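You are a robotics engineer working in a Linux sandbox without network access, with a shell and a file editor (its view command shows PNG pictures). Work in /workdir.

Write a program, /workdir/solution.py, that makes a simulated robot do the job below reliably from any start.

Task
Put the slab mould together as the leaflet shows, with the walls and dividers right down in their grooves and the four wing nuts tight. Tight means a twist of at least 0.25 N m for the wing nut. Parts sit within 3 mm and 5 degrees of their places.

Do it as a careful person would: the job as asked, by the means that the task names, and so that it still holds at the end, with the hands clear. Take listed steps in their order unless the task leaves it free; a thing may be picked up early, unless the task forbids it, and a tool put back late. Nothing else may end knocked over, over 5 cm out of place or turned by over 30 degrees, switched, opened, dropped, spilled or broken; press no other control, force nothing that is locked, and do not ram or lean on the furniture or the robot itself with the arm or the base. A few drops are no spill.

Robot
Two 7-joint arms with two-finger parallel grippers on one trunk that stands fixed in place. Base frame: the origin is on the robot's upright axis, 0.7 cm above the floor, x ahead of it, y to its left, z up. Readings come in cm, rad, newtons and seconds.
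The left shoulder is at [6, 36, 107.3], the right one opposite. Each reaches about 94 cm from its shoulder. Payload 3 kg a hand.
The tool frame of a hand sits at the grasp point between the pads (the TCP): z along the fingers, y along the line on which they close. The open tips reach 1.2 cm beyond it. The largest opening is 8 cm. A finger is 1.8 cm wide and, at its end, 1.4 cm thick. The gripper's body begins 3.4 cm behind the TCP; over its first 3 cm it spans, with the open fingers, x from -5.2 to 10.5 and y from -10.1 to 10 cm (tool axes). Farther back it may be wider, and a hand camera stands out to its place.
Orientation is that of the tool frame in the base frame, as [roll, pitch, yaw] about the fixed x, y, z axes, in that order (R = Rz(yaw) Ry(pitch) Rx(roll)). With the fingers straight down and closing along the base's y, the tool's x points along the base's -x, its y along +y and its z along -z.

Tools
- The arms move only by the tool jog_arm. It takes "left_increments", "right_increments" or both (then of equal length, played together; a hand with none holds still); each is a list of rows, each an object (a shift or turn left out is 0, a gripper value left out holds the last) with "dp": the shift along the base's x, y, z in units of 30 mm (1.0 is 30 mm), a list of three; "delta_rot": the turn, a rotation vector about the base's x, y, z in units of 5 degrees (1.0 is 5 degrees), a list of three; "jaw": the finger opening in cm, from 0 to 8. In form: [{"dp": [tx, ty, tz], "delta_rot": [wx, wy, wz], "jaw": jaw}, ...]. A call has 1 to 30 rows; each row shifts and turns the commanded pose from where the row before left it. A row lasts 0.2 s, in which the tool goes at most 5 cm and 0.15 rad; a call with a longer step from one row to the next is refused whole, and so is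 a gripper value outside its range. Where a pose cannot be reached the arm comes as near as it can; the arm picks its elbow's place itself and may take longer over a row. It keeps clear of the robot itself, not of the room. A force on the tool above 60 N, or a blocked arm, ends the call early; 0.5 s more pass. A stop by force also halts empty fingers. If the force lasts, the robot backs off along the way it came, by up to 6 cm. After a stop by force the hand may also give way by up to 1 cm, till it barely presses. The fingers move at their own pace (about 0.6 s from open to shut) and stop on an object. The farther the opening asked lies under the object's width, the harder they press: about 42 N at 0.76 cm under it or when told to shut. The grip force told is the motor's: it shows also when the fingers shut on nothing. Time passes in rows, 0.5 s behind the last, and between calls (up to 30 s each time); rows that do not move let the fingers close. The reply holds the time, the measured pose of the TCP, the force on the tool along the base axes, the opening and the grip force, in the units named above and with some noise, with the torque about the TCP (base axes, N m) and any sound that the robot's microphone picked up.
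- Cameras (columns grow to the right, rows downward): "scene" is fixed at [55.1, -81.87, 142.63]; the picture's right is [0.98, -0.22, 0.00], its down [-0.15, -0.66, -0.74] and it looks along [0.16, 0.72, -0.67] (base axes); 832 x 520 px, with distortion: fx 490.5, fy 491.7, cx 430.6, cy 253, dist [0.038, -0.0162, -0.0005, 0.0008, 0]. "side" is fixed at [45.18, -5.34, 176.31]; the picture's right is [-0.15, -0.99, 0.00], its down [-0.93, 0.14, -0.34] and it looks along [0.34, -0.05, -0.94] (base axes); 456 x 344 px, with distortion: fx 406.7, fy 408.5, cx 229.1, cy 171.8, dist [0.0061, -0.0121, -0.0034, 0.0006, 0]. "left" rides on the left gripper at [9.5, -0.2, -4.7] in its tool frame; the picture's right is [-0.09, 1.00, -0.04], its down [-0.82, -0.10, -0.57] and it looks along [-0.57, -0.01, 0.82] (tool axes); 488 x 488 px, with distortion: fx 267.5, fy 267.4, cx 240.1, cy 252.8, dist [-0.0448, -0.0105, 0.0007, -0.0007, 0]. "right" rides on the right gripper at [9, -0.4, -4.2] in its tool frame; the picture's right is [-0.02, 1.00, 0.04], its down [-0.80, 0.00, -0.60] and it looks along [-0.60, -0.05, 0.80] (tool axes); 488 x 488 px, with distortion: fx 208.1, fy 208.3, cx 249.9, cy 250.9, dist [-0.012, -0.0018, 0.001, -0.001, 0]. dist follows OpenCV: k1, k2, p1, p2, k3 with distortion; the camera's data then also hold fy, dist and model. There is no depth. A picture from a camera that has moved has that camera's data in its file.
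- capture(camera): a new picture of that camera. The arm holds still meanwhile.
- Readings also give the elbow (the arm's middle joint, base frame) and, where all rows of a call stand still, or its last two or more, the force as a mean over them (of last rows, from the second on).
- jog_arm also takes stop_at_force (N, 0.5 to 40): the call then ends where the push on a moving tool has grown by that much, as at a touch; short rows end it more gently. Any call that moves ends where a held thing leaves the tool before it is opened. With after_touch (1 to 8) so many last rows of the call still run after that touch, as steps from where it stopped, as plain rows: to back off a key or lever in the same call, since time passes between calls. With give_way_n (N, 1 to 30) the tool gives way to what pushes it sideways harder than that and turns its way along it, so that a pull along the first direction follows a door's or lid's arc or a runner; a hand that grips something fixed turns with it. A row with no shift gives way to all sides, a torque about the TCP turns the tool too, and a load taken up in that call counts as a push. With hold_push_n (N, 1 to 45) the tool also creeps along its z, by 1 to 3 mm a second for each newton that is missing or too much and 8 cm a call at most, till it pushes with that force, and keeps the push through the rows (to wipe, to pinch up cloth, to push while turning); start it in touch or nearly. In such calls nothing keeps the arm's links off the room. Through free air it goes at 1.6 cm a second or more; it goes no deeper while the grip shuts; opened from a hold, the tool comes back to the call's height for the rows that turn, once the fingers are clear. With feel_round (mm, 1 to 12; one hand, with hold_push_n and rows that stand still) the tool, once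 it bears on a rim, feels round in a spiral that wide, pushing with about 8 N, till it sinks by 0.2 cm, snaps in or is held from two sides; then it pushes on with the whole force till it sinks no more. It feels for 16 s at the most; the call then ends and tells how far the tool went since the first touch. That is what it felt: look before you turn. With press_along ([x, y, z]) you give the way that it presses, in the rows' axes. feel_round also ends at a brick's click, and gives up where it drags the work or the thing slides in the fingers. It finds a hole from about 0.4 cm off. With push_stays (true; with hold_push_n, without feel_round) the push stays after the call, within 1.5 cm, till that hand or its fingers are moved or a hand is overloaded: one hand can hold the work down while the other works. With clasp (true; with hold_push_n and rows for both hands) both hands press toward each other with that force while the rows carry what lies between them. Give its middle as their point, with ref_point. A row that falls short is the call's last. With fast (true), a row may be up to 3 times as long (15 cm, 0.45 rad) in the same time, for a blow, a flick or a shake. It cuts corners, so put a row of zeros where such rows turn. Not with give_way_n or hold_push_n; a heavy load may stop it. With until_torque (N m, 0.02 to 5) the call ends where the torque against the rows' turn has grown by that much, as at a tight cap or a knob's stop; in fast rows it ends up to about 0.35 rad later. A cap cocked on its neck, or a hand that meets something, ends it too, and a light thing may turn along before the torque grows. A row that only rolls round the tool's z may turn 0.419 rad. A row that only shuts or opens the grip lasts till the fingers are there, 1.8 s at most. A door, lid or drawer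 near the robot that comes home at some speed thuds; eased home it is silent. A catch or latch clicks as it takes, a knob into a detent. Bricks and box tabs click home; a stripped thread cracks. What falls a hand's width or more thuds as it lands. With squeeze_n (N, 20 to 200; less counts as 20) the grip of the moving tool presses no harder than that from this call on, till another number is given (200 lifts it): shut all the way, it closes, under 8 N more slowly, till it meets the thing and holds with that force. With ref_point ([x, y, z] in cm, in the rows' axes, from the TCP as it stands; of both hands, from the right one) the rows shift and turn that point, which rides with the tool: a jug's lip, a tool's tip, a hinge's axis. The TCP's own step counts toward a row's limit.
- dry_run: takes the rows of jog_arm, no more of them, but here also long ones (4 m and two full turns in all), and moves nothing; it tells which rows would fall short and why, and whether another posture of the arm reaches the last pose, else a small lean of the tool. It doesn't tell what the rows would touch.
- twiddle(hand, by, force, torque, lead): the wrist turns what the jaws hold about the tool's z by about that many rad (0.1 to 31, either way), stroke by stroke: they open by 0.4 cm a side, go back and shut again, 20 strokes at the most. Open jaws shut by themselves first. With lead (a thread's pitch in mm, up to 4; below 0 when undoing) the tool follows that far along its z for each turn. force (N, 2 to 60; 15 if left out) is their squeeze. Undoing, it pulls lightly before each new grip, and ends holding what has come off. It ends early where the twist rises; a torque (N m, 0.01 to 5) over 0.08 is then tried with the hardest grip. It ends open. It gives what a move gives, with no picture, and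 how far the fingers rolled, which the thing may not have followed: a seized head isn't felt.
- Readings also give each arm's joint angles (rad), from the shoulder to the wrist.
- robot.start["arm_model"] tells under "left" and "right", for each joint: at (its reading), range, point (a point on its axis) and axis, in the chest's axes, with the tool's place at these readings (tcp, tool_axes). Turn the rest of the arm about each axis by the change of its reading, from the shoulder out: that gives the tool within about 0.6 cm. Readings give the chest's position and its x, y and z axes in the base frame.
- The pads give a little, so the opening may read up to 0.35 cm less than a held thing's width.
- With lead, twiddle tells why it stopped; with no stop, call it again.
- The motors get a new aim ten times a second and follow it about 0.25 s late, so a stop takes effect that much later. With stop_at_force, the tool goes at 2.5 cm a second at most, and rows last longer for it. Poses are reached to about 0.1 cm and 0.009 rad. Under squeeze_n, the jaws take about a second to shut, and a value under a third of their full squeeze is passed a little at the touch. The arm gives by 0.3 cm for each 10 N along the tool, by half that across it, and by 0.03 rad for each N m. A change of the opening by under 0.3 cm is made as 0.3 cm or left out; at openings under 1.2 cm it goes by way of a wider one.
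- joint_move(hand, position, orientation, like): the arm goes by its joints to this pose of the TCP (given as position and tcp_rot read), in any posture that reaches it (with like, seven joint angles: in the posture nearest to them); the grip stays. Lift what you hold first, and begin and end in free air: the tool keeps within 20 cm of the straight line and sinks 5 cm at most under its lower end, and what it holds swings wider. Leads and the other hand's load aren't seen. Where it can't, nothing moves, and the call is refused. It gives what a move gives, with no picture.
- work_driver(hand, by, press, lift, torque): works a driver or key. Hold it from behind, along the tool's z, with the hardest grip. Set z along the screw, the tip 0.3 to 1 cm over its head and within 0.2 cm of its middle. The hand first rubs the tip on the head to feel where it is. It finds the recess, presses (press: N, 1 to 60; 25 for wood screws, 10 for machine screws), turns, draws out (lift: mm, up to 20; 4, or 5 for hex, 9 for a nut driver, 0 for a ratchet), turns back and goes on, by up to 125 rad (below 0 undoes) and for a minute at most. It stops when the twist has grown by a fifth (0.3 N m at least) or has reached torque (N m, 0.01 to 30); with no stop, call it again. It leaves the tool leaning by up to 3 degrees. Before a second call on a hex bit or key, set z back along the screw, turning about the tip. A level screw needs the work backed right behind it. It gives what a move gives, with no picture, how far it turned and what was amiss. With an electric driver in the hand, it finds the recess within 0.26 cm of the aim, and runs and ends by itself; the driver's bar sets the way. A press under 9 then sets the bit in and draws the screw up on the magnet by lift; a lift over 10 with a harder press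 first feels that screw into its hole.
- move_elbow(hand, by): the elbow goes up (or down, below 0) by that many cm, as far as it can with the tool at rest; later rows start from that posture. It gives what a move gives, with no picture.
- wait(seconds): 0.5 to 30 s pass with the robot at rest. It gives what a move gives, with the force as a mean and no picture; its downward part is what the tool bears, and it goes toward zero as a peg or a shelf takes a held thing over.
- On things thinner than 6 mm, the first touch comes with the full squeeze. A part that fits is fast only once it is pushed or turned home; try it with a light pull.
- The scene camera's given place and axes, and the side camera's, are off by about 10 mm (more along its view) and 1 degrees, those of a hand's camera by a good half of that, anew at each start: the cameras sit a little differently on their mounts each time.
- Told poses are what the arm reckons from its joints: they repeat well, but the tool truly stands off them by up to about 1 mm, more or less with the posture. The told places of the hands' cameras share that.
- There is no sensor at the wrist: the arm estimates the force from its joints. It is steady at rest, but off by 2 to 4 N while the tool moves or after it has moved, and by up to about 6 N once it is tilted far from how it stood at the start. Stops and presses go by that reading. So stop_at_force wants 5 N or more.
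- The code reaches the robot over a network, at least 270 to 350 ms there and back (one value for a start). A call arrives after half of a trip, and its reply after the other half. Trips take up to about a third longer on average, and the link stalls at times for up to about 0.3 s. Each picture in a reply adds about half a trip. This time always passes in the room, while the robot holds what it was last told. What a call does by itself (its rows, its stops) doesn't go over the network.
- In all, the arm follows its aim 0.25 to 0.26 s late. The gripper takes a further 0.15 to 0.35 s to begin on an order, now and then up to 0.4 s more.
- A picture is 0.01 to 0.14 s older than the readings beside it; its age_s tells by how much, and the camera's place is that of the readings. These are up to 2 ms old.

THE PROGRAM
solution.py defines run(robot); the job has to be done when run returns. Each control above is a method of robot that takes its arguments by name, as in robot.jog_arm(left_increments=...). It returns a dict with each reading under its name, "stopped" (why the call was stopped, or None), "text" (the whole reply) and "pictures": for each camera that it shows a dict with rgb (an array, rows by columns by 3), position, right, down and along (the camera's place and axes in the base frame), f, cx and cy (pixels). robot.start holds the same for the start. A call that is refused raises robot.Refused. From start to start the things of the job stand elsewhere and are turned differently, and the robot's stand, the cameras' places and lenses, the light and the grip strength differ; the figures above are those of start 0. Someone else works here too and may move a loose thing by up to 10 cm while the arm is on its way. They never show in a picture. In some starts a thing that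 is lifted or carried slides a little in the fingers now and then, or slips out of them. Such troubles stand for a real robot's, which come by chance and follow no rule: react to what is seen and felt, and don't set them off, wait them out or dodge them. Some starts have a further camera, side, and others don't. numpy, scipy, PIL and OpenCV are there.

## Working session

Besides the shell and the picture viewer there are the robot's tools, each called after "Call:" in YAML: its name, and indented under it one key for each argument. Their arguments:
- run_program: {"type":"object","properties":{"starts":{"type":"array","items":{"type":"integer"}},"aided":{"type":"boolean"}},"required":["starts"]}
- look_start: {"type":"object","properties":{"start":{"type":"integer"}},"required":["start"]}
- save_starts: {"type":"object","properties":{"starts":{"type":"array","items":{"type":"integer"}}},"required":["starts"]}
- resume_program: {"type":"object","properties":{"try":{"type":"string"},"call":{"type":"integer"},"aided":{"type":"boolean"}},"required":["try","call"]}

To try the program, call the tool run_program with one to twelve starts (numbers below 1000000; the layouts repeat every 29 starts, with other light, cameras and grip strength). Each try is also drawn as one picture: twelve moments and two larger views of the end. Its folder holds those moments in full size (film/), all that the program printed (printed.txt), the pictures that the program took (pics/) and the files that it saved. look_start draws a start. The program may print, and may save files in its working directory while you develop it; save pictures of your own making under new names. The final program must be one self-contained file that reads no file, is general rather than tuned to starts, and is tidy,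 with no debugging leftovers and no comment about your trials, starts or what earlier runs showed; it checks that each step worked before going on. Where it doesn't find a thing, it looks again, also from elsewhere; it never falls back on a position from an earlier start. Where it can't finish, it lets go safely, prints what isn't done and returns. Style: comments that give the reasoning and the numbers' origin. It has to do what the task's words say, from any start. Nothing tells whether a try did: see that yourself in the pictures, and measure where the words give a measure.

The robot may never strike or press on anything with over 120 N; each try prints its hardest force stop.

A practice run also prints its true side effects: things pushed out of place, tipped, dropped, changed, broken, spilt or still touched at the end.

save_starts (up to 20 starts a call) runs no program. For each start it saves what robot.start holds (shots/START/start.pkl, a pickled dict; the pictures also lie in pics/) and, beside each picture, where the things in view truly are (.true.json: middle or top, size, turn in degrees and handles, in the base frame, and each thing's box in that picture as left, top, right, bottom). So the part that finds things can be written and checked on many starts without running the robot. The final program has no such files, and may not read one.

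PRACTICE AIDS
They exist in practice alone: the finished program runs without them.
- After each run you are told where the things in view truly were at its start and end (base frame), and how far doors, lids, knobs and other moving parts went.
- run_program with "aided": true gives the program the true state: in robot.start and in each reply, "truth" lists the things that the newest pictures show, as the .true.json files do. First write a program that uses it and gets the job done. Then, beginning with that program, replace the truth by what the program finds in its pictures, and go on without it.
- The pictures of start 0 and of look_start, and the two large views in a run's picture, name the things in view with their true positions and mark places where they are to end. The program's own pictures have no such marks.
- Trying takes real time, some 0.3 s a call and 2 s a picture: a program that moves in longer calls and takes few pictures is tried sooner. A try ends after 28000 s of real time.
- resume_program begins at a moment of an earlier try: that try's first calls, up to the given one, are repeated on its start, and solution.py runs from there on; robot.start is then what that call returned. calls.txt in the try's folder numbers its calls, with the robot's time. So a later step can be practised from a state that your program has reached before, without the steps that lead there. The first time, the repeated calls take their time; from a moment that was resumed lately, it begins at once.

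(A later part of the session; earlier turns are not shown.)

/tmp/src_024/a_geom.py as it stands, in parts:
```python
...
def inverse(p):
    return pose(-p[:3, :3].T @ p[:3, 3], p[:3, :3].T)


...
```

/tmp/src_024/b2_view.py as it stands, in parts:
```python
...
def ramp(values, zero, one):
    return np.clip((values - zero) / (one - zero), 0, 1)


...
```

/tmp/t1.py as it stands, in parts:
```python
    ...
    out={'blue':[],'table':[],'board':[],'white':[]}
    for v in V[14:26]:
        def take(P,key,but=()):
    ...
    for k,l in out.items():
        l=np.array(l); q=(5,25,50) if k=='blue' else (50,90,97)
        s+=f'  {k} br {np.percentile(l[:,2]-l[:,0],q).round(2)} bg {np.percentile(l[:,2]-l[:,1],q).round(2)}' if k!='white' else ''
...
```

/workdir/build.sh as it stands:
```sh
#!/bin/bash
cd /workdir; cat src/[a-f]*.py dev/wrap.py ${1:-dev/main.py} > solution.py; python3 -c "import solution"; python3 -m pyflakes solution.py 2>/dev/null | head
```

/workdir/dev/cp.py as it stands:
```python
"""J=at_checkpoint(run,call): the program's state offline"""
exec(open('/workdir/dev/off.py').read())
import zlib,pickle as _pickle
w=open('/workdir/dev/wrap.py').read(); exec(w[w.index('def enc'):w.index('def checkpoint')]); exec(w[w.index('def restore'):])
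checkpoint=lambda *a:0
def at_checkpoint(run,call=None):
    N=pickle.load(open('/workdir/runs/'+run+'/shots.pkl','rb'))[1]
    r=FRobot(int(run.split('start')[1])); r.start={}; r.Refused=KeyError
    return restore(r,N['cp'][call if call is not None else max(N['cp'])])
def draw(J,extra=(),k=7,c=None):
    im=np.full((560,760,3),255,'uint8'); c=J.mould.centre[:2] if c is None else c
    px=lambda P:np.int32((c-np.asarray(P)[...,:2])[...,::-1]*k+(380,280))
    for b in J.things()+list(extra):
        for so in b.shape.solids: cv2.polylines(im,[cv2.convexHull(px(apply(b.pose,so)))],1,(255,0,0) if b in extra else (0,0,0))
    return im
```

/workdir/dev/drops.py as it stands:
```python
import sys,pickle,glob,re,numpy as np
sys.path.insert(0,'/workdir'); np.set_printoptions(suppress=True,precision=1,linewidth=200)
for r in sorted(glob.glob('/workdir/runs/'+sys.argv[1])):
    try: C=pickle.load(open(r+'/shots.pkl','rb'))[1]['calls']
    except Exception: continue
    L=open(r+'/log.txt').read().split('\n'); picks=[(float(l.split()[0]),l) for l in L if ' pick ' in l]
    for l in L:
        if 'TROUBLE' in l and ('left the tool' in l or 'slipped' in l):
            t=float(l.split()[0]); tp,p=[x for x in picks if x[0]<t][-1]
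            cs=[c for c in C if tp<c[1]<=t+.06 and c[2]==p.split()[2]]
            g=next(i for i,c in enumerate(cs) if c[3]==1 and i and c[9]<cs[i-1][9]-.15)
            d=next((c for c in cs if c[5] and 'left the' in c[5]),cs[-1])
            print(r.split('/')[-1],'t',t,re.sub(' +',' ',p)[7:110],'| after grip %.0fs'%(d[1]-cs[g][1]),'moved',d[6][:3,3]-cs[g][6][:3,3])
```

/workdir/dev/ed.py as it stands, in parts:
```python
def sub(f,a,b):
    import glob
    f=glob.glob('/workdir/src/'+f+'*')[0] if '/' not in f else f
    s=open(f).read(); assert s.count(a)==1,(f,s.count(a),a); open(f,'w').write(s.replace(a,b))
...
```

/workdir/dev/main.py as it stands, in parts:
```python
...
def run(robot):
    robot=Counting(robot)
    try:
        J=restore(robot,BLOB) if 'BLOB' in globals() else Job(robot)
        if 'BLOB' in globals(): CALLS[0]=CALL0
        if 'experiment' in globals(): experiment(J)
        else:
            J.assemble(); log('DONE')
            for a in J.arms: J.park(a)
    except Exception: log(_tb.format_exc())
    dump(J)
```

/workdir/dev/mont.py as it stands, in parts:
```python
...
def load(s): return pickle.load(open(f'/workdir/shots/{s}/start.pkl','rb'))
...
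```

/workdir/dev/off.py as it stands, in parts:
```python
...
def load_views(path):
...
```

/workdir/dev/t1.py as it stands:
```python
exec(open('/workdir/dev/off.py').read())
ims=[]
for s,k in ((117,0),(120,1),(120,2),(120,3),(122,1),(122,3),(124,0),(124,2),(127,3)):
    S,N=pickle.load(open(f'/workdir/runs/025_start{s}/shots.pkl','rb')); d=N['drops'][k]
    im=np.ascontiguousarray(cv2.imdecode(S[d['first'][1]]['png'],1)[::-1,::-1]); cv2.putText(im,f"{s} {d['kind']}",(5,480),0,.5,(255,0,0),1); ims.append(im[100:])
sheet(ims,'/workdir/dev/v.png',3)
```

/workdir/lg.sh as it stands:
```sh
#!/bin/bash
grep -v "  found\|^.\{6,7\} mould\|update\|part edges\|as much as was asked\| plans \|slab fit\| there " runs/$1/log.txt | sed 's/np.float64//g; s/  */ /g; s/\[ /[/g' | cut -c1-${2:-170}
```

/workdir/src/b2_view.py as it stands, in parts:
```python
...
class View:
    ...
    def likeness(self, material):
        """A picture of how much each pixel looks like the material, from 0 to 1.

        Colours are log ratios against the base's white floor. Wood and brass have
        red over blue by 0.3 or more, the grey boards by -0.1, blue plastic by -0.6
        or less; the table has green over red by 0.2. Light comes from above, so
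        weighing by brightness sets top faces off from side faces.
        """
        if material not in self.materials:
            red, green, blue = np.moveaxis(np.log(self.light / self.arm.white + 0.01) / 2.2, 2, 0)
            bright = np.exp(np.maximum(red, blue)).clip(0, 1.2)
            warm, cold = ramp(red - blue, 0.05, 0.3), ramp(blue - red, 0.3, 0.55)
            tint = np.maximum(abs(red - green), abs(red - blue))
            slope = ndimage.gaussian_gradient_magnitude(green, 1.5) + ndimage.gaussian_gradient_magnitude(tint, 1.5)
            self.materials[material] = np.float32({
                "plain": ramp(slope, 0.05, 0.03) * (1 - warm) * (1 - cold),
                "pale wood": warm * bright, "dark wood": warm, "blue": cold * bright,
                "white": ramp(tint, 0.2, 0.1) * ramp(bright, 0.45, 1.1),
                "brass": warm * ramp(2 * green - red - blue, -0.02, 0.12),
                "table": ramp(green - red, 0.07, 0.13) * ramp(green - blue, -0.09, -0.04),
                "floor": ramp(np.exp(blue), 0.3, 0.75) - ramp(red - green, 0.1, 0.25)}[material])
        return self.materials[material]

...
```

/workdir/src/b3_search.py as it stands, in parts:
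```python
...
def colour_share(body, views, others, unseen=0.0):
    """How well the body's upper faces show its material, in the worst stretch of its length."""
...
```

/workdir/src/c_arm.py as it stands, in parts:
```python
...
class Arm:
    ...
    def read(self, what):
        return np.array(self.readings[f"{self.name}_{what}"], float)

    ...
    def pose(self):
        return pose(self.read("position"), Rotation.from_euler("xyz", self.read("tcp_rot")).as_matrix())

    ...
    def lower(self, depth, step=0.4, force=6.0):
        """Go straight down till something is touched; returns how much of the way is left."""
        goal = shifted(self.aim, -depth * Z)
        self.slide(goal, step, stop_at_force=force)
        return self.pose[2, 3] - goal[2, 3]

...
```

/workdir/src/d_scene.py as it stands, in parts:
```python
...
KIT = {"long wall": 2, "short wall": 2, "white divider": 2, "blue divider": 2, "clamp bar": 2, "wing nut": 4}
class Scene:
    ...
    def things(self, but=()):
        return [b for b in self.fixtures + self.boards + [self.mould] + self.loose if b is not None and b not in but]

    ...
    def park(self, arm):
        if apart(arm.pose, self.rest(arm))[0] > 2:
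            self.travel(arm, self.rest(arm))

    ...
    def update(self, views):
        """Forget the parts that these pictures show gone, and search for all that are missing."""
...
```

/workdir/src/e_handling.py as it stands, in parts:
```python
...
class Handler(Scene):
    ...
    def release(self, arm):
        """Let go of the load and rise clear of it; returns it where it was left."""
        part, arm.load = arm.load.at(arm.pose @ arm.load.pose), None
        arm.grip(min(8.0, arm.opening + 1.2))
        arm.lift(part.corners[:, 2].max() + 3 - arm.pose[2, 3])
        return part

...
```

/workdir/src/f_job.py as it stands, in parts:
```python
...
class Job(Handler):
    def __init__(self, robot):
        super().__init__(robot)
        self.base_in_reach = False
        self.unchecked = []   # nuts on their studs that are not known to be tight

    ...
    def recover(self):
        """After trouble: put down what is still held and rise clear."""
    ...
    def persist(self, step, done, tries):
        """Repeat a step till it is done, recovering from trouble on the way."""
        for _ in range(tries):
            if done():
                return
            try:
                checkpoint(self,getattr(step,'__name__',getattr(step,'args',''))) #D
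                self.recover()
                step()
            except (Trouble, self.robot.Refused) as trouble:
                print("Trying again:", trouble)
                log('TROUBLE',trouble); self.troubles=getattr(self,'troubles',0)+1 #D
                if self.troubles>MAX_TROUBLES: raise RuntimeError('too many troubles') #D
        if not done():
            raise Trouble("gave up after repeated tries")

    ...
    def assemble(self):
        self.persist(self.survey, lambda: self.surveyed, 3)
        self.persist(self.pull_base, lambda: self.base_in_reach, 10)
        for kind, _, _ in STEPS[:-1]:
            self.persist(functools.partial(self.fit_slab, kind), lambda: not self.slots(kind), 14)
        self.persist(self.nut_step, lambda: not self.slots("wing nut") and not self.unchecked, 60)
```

```bash
cd /workdir && sed -i 's/V\[14:26\]/V[10:32]/; s/l=np.array(l);/l=np.array(l+[np.zeros(3)]);/' /tmp/t1.py && python3 /tmp/t1.py
```

```text
024_start100  blue br [0.38 0.48 0.58] bg [0.14 0.19 0.21]  table br [0.08 0.11 0.12] bg [-0.13 -0.1  -0.02]  board br [0.   0.04 0.06] bg [-0.    0.02  0.03]
024_start106  blue br [0.26 0.51 0.61] bg [0.03 0.14 0.16]  table br [0.04 0.07 0.08] bg [-0.11 -0.09 -0.04]  board br [0.   0.04 0.06] bg [-0.01  0.02  0.04]
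024_start107  blue br [0.08 0.39 0.54] bg [0.04 0.13 0.16]  table br [0.12 0.14 0.14] bg [-0.07 -0.05 -0.01]  board br [0.01 0.07 0.11] bg [0.01 0.04 0.05]
024_start112  blue br [0.35 0.46 0.58] bg [0.14 0.18 0.21]  table br [0.07 0.09 0.1 ] bg [-0.14 -0.12 -0.05]  board br [0.   0.06 0.08] bg [0.   0.04 0.05]
024_start114  blue br [0.35 0.57 0.69] bg [0.08 0.19 0.22]  table br [0.07 0.14 0.14] bg [-0.08 -0.06 -0.04]  board br [-0.01  0.02  0.04] bg [-0.01  0.01  0.02]
024_start115  blue br [0.35 0.51 0.68] bg [0.17 0.22 0.27]  table br [0.16 0.18 0.19] bg [-0.02 -0.01  0.01]  board br [0.01 0.06 0.08] bg [0.01 0.04 0.06]
024_start87  blue br [0.49 0.63 0.72] bg [0.15 0.17 0.19]  table br [0.06 0.07 0.08] bg [-0.13 -0.11 -0.08]  board br [0.02 0.07 0.08] bg [0.02 0.05 0.05]
024_start91  blue br [0.3  0.41 0.55] bg [0.09 0.15 0.18]  table br [0.08 0.11 0.12] bg [-0.14 -0.11 -0.04]  board br [0.01 0.06 0.09] bg [-0.    0.04  0.05]
024_start94  blue br [0.54 0.62 0.7 ] bg [0.23 0.26 0.28]  table br [0.07 0.09 0.09] bg [-0.14 -0.12 -0.1 ]  board br [0.02 0.05 0.06] bg [0.01 0.04 0.05]
024_start96  blue br [0.31 0.52 0.67] bg [0.13 0.19 0.22]  table br [0.2  0.24 0.25] bg [-0.06 -0.03 -0.  ]  board br [0.03 0.08 0.12] bg [0.02 0.05 0.06]
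024_start98  blue br [0.24 0.44 0.58] bg [0.06 0.19 0.24]  table br [0.11 0.13 0.15] bg [-0.12 -0.09 -0.01]  board br [0.02 0.07 0.11] bg [0.01 0.04 0.06]
024_start99  blue br [0.2  0.51 0.62] bg [0.01 0.13 0.17]  table br [0.15 0.19 0.2 ] bg [-0.03 -0.    0.  ]  board br [0.   0.1  0.11] bg [-0.    0.03  0.04]
025_start116  blue br [0.49 0.62 0.7 ] bg [0.19 0.23 0.25]  table br [0.16 0.18 0.19] bg [-0.    0.01  0.02]  board br [0.1  0.13 0.15] bg [0.07 0.09 0.1 ]
025_start117  blue br [0.26 0.45 0.57] bg [0.04 0.18 0.21]  table br [0.08 0.12 0.12] bg [-0.1  -0.07 -0.06]  board br [0.07 0.14 0.17] bg [0.05 0.08 0.1 ]
025_start118  blue br [0.31 0.57 0.69] bg [0.07 0.24 0.26]  table br [0.08 0.1  0.11] bg [-0.09 -0.04 -0.03]  board br [0.05 0.12 0.15] bg [0.01 0.08 0.1 ]
025_start119  blue br [0.54 0.61 0.72] bg [0.18 0.21 0.24]  table br [0.17 0.2  0.21] bg [-0.02 -0.    0.01]  board br [0.1  0.14 0.17] bg [0.06 0.09 0.11]
025_start120  blue br [0.43 0.52 0.67] bg [0.03 0.17 0.19]  table br [0.07 0.11 0.12] bg [-0.16 -0.14 -0.1 ]  board br [0.09 0.14 0.15] bg [0.06 0.08 0.09]
025_start121  blue br [0.36 0.45 0.68] bg [0.13 0.2  0.26]  table br [0.12 0.24 0.26] bg [-0.04 -0.01 -0.  ]  board br [-0.    0.12  0.15] bg [0.05 0.08 0.09]
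025_start122  blue br [0.48 0.6  0.72] bg [0.14 0.25 0.28]  table br [0.13 0.17 0.18] bg [-0.04 -0.02 -0.01]  board br [0.09 0.14 0.17] bg [0.05 0.08 0.1 ]
025_start124  blue br [0.31 0.43 0.65] bg [0.06 0.2  0.25]  table br [0.06 0.08 0.09] bg [-0.11 -0.09 -0.08]  board br [0.07 0.1  0.11] bg [0.05 0.07 0.08]
025_start127  blue br [0.17 0.44 0.56] bg [0.02 0.18 0.21]  table br [0.05 0.08 0.09] bg [-0.14 -0.11 -0.09]  board br [0.05 0.13 0.16] bg [0.05 0.08 0.09]
025_start130  blue br [0.25 0.4  0.49] bg [0.01 0.11 0.12]  table br [0.07 0.09 0.1 ] bg [-0.14 -0.11 -0.09]  board br [0.06 0.1  0.12] bg [0.04 0.06 0.07]
```

```bash
cd /workdir && cat dev/ed.py && python3 - <<'EOF'
exec(open('dev/ed.py').read())
sub('b2_','''        red over blue by 0.3 or more, the grey boards by -0.1, blue plastic by -0.6
        or less; the table has green over red by 0.2. Light comes from above, so
        weighing by brightness sets top faces off from side faces.''','''        red over blue by 0.3 or more; the table has green over red by 0.2. Blue plastic
        has blue over the mean of the others by 0.2 or more, even in a sheen, the grey
        boards by up to 0.14. Light comes from above, so weighing by brightness sets top
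        faces off from side faces.''')
sub('b2_','ramp(blue - red, 0.3, 0.55)','ramp(blue - (red + green) / 2, 0.14, 0.28)')
EOF
cat > /tmp/t2.py <<'EOF'
exec(open('/workdir/dev/cp.py').read())
log=lambda *a:0
for run in sorted(os.path.basename(p) for p in glob.glob('/workdir/runs/'+sys.argv[1]+'_*')):
    S,N=pickle.load(open('/workdir/runs/'+run+'/shots.pkl','rb'))
    cs=sorted(N['cp']); J=at_checkpoint(run,cs[1] if run.startswith('024') else cs[0]); V,arms=load_views('/workdir/runs/'+run)
    for a in J.arms: arms[a.name].mount=a.mount; arms[a.name].white=a.white
    t=J.arms[0].readings['t']; V=[v for v in V if v.pic['t']<=t][14:]
    old=[b for b in J.loose if b.kind=='blue divider']; J.loose=[b for b in J.loose if b not in old]
    J.update(V); new=[b for b in J.loose if b.kind=='blue divider']
    print(run,len(V),[ (min(((inverse(o.pose)@b.pose)[:3,3] for o in old),key=np.linalg.norm).round(2),round(b.pose[2,2]),round(colour_share(b,V,J.things()),2)) for b in new],flush=True)
EOF
(OMP_NUM_THREADS=1 python3 /tmp/t2.py 024 > /tmp/o1 2>&1 &  OMP_NUM_THREADS=1 python3 /tmp/t2.py 025 > /tmp/o2 2>&1; wait); cat /tmp/o1 /tmp/o2 | sed 's/array//g; s/np.float64//g'
```

```text
def sub(f,a,b):
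    import glob
    f=glob.glob('/workdir/src/'+f+'*')[0] if '/' not in f else f
    s=open(f).read(); assert s.count(a)==1,(f,s.count(a),a); open(f,'w').write(s.replace(a,b))
def cut(f,a,b,new):
    """replace from a up to (not including) b"""
    import glob
    f=glob.glob('/workdir/src/'+f+'*')[0] if '/' not in f else f
    s=open(f).read(); assert s.count(a)==1,(f,s.count(a),a); i=s.index(a); j=s.index(b,i+1) if b else len(s); open(f,'w').write(s[:i]+new+s[j:])
024_start100 11 [(([0., 0., 0.]), 1, (1.0)), (([-0.,  0., -0.]), 1, (1.0))]
024_start106 11 [(([-0., -0., -0.]), 1, (1.0)), (([-0., -0.,  0.]), 1, (1.0))]
024_start107 10 [(([ 0., -0., -0.]), 1, (1.0)), (([-0.,  0., -0.]), 1, (1.0))]
024_start112 10 [(([ 0., -0., -0.]), 1, (1.0)), (([ 0., -0.,  0.]), 1, (1.0))]
024_start114 10 [(([ 0., -0., -0.]), 1, (1.0)), (([-0., -0., -0.]), 1, (1.0))]
024_start115 11 [(([ 0., -0., -0.]), 1, (1.0)), (([0., 0., 0.]), 1, (1.0))]
024_start87 11 [(([ 0.,  0., -0.]), 1, (1.0)), (([-0.,  0., -0.]), 1, (1.0))]
024_start91 10 [(([0., 0., 0.]), 1, (0.97)), (([-0.,  0.,  0.]), 1, (1.0))]
024_start94 10 [(([-0., -0.,  0.]), 1, (1.0)), (([0., 0., 0.]), 1, (1.0))]
024_start96 10 [(([-0.01,  0.  , -0.  ]), 1, (1.0)), (([-0.01, -0.  , -0.01]), 1, (1.0))]
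024_start98 10 [(([-0.,  0., -0.]), 1, (1.0)), (([-0., -0., -0.]), 1, (1.0))]
024_start99 10 [(([-0.,  0., -0.]), 1, (1.0)), (([ 0.,  0., -0.]), 1, (1.0))]
025_start116 10 [(([-0.,  0., -0.]), 1, (1.0)), (([ 0., -0., -0.]), 1, (1.0))]
025_start117 10 [(([ 0.,  0., -0.]), 1, (1.0)), (([-0.,  0.,  0.]), 1, (1.0))]
025_start118 11 [(([-0., -0.,  0.]), 1, (1.0)), (([0., 0., 0.]), 1, (1.0))]
025_start119 10 [(([ 0., -0., -0.]), 1, (1.0)), (([-0., -0.,  0.]), 1, (1.0))]
025_start120 10 [(([0., 0., 0.]), 1, (1.0)), (([-0., -0., -0.]), 1, (1.0))]
025_start121 11 [(([-0., -0., -0.]), 1, (1.0)), (([0., 0., 0.]), 1, (1.0))]
025_start122 10 [(([ 0., -0.,  0.]), 1, (1.0)), (([-0., -0.,  0.]), 1, (1.0))]
025_start124 10 [(([0., 0., 0.]), 1, (1.0)), (([0., 0., 0.]), 1, (1.0))]
025_start127 10 [(([ 0., -0.,  0.]), 1, (1.0)), (([ 0., -0.,  0.]), 1, (1.0))]
025_start130 11 [(([0., 0., 0.]), 1, (1.0)), (([ 0., -0.,  0.]), 1, (1.0))]
```

```bash
cd /workdir && python3 - <<'EOF'
exec(open('dev/ed.py').read())
sub('f_','''            except (Trouble, self.robot.Refused) as trouble:
''','''            except self.setbacks as trouble:
''')
sub('f_','''log('TROUBLE',trouble);''','''log('TROUBLE',trouble if isinstance(trouble,Trouble) else _tb.format_exc());''')
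sub('f_','''        self.base_in_reach = False
''','''        # A degenerate fit in numpy or Qhull is worth another look, like any other trouble.
        self.setbacks = (Trouble, robot.Refused, ValueError, RuntimeError)
        self.base_in_reach = False
''')
sub('f_',"raise RuntimeError('too many troubles')","raise KeyError('too many troubles')")
s=open('src/f_job.py').read()+'''
    def stand_back(self):
        """Leave nothing in the hands, take them clear, and tell what is not done."""
        with contextlib.suppress(*self.setbacks):
            self.recover()
        for arm in self.arms:
            with contextlib.suppress(*self.setbacks):
                if arm.load:   # it has no way back to its place: lay it on what is below
                    arm.lower(arm.aim[2, 3] - self.bench.height)
                    self.release(arm)
                self.park(arm)
        for kind, count in KIT.items():
            left_out = count - sum(b.kind == kind for b in self.placed)
            if left_out:
                print(f"Not done: {kind}, {left_out} of {count} not in place")
        if self.unchecked:
            print(f"Not done: wing nut, {len(self.unchecked)} not known to be tight")


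def run(robot):
    job = Job(robot)
    try:
        job.assemble()
        print("The mould is together and its four nuts are tight.")
    except Trouble as trouble:
        print("Stopping:", trouble)
    job.stand_back()
'''
open('src/f_job.py','w').write(s)
sub('dev/wrap.py','''            J.assemble(); log('DONE')
            for a in J.arms: J.park(a)
    except Exception: log(_tb.format_exc())
''','''            try: J.assemble(); log('DONE')
            except (Trouble,KeyError): log(_tb.format_exc())
            J.stand_back()
    except Exception: log(_tb.format_exc())
''')
EOF
./build.sh; cat dev/main.py; python3 dev/drops.py '024*' | cut -c1-200; cat dev/summ.py; cat resume.sh
```

```text
MAX_TROUBLES=8
def run(robot):
    robot=Counting(robot)
    try:
        J=restore(robot,BLOB) if 'BLOB' in globals() else Job(robot)
        if 'BLOB' in globals(): CALLS[0]=CALL0
        if 'experiment' in globals(): experiment(J)
        else:
            J.assemble(); log('DONE')
            for a in J.arms: J.park(a)
    except Exception: log(_tb.format_exc())
    dump(J)
024_start112 t 366.3 pick left long wall [78.1 34.9 79.4] y8 tilt0 off [-1.3 0. 2.53] open 1.45 cost 20.95 | after grip 9s moved [ 0.  -0.   6.1]
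024_start112 t 625.9 pick left long wall [76.9 34.7 78.5] y8 tilt0 off [0. 0. 1.63] open 2.61 cost 3.36 | after grip 9s moved [-0.  -0.   7.3]
024_start112 t 963.2 pick right long wall [63.9 -6.5 79.6] y173 tilt0 off [-0. -0. 1.63] open 2.61 cost 1.74 | after grip 8s moved [-0.1 -0.  10.6]
024_start114 t 270.1 pick left long wall [80.4 28.6 79.1] y11 tilt0 off [0. 0. 1.47] open 2.54 cost 22.71 | after grip 10s moved [-0.4 -0.8 11.7]
024_start114 t 1119.7 pick left wing nut [69.7 16.7 76.4] y11 tilt0 off [0. 0. 0.4] open 2.83 cost 1.71 | after grip 4s moved [-0.9 -3.8 10.7]
024_start115 t 264.2 pick left long wall [77.6 43. 79.2] y-6 tilt0 off [0. 0. 1.48] open 2.55 cost 3.76 | after grip 9s moved [-0.1 -0.1 11.8]
024_start87 t 1575.0 pick left wing nut [78. 19.1 75.7] y-67 tilt15 off [0.28 0.51 0.3 ] open 4.69 cost 4.71 | after grip 8s moved [-2.9  2.7  2.4]
024_start91 t 1251.8 pick left wing nut [65.6 22.8 77.2] y-15 tilt10 off [-0.01 1.44 0.9 ] open 5.34 cost 18.51 | after grip 6s moved [ 4.5 15.7  3.3]
024_start94 t 653.6 pick right white divider [ 74. -26. 78.7] y-16 tilt10 off [-2.41 -0. 1.33] open 1.81 cost 3.70 | after grip 5s moved [ 0.  -0.   5.4]
024_start98 t 1701.8 pick left wing nut [63. 26.1 77.3] y-108 tilt15 off [-0.2 0.89 0.3 ] open 4.79 cost 4.81 | after grip 10s moved [3.3 1.9 4.5]
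import sys,re
for run in sys.argv[1:]:
    out=[]
    for l in open(f'/workdir/runs/{run}/log.txt'):
        l=re.sub(r'\s+',' ',l).replace('[ ','[').replace(' ]',']').strip(); t,_,r=l.partition(' ')
        n=[float(x) for x in re.findall(r'-?\d+\.?\d*',r)]
        if r.startswith('pick'): w=r.split(); out.append('\n %s %s %s%s off%.0f t%.0f:'%(t[:-2],w[1][0].upper(),w[2][0],w[3][0],n[5],n[4]))
        elif r.startswith('hover'): out.append('h')
        elif r.startswith('entered'): out.append('E(%.1f,%.1f)'%tuple(n[:2]))
        elif r.startswith('pressed'): out.append('P%.2f'%n[0])
        elif r.startswith('eased'): out.append('e%.2f'%n[0])
        elif r.startswith('SEATED'): out.append('OK(%.2f,%.2f,%.2f)'%tuple(n[:3]))
        elif r.startswith('TROUBLE'): out.append('!!'+re.sub(r'stopped in row \d+ \(\w+ hand\): |; the commanded.*','',r[8:])[:75])
        elif r.startswith(('shove','aside','set down','DONE','handover','NUT','SWING','FINAL')): out.append('<'+r[:60]+'>')
        elif 'Error' in l: out.append(l)
    print('==',run,' '.join(out).replace('0.','.'))
#!/bin/bash
# resume.sh RUN CALL [experiment.py]
cd /workdir; ./build.sh; python3 - <<E
import pickle
N=pickle.load(open('runs/$1/shots.pkl','rb'))[1]
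open('solution.py','a').write('\nCALL0=$2\nBLOB='+repr(N['cp'][$2])+'\n')
E
[ -n "$3" ] && cat $3 >> solution.py; python3 -c "import solution"; ls -la solution.pyTraceback (most recent call last):
  File "<stdin>", line 41, in <module>
  File "<string>", line 4, in sub
AssertionError: ('dev/wrap.py', 0, "            J.assemble(); log('DONE')\n            for a in J.arms: J.park(a)\n    except Exception: log(_tb.format_exc())\n")
```

```bash
cd /workdir && python3 - <<'EOF'
exec(open('dev/ed.py').read())
sub('dev/main.py','''            J.assemble(); log('DONE')
            for a in J.arms: J.park(a)
    except Exception: log(_tb.format_exc())
''','''            try: J.assemble(); log('DONE')
            except (Trouble,KeyError): log(_tb.format_exc())
            J.stand_back()
    except Exception: log(_tb.format_exc())
''')
EOF
./build.sh; rm -rf /tmp/src_026; cp -r src /tmp/src_026
```

```text
(no output)
```

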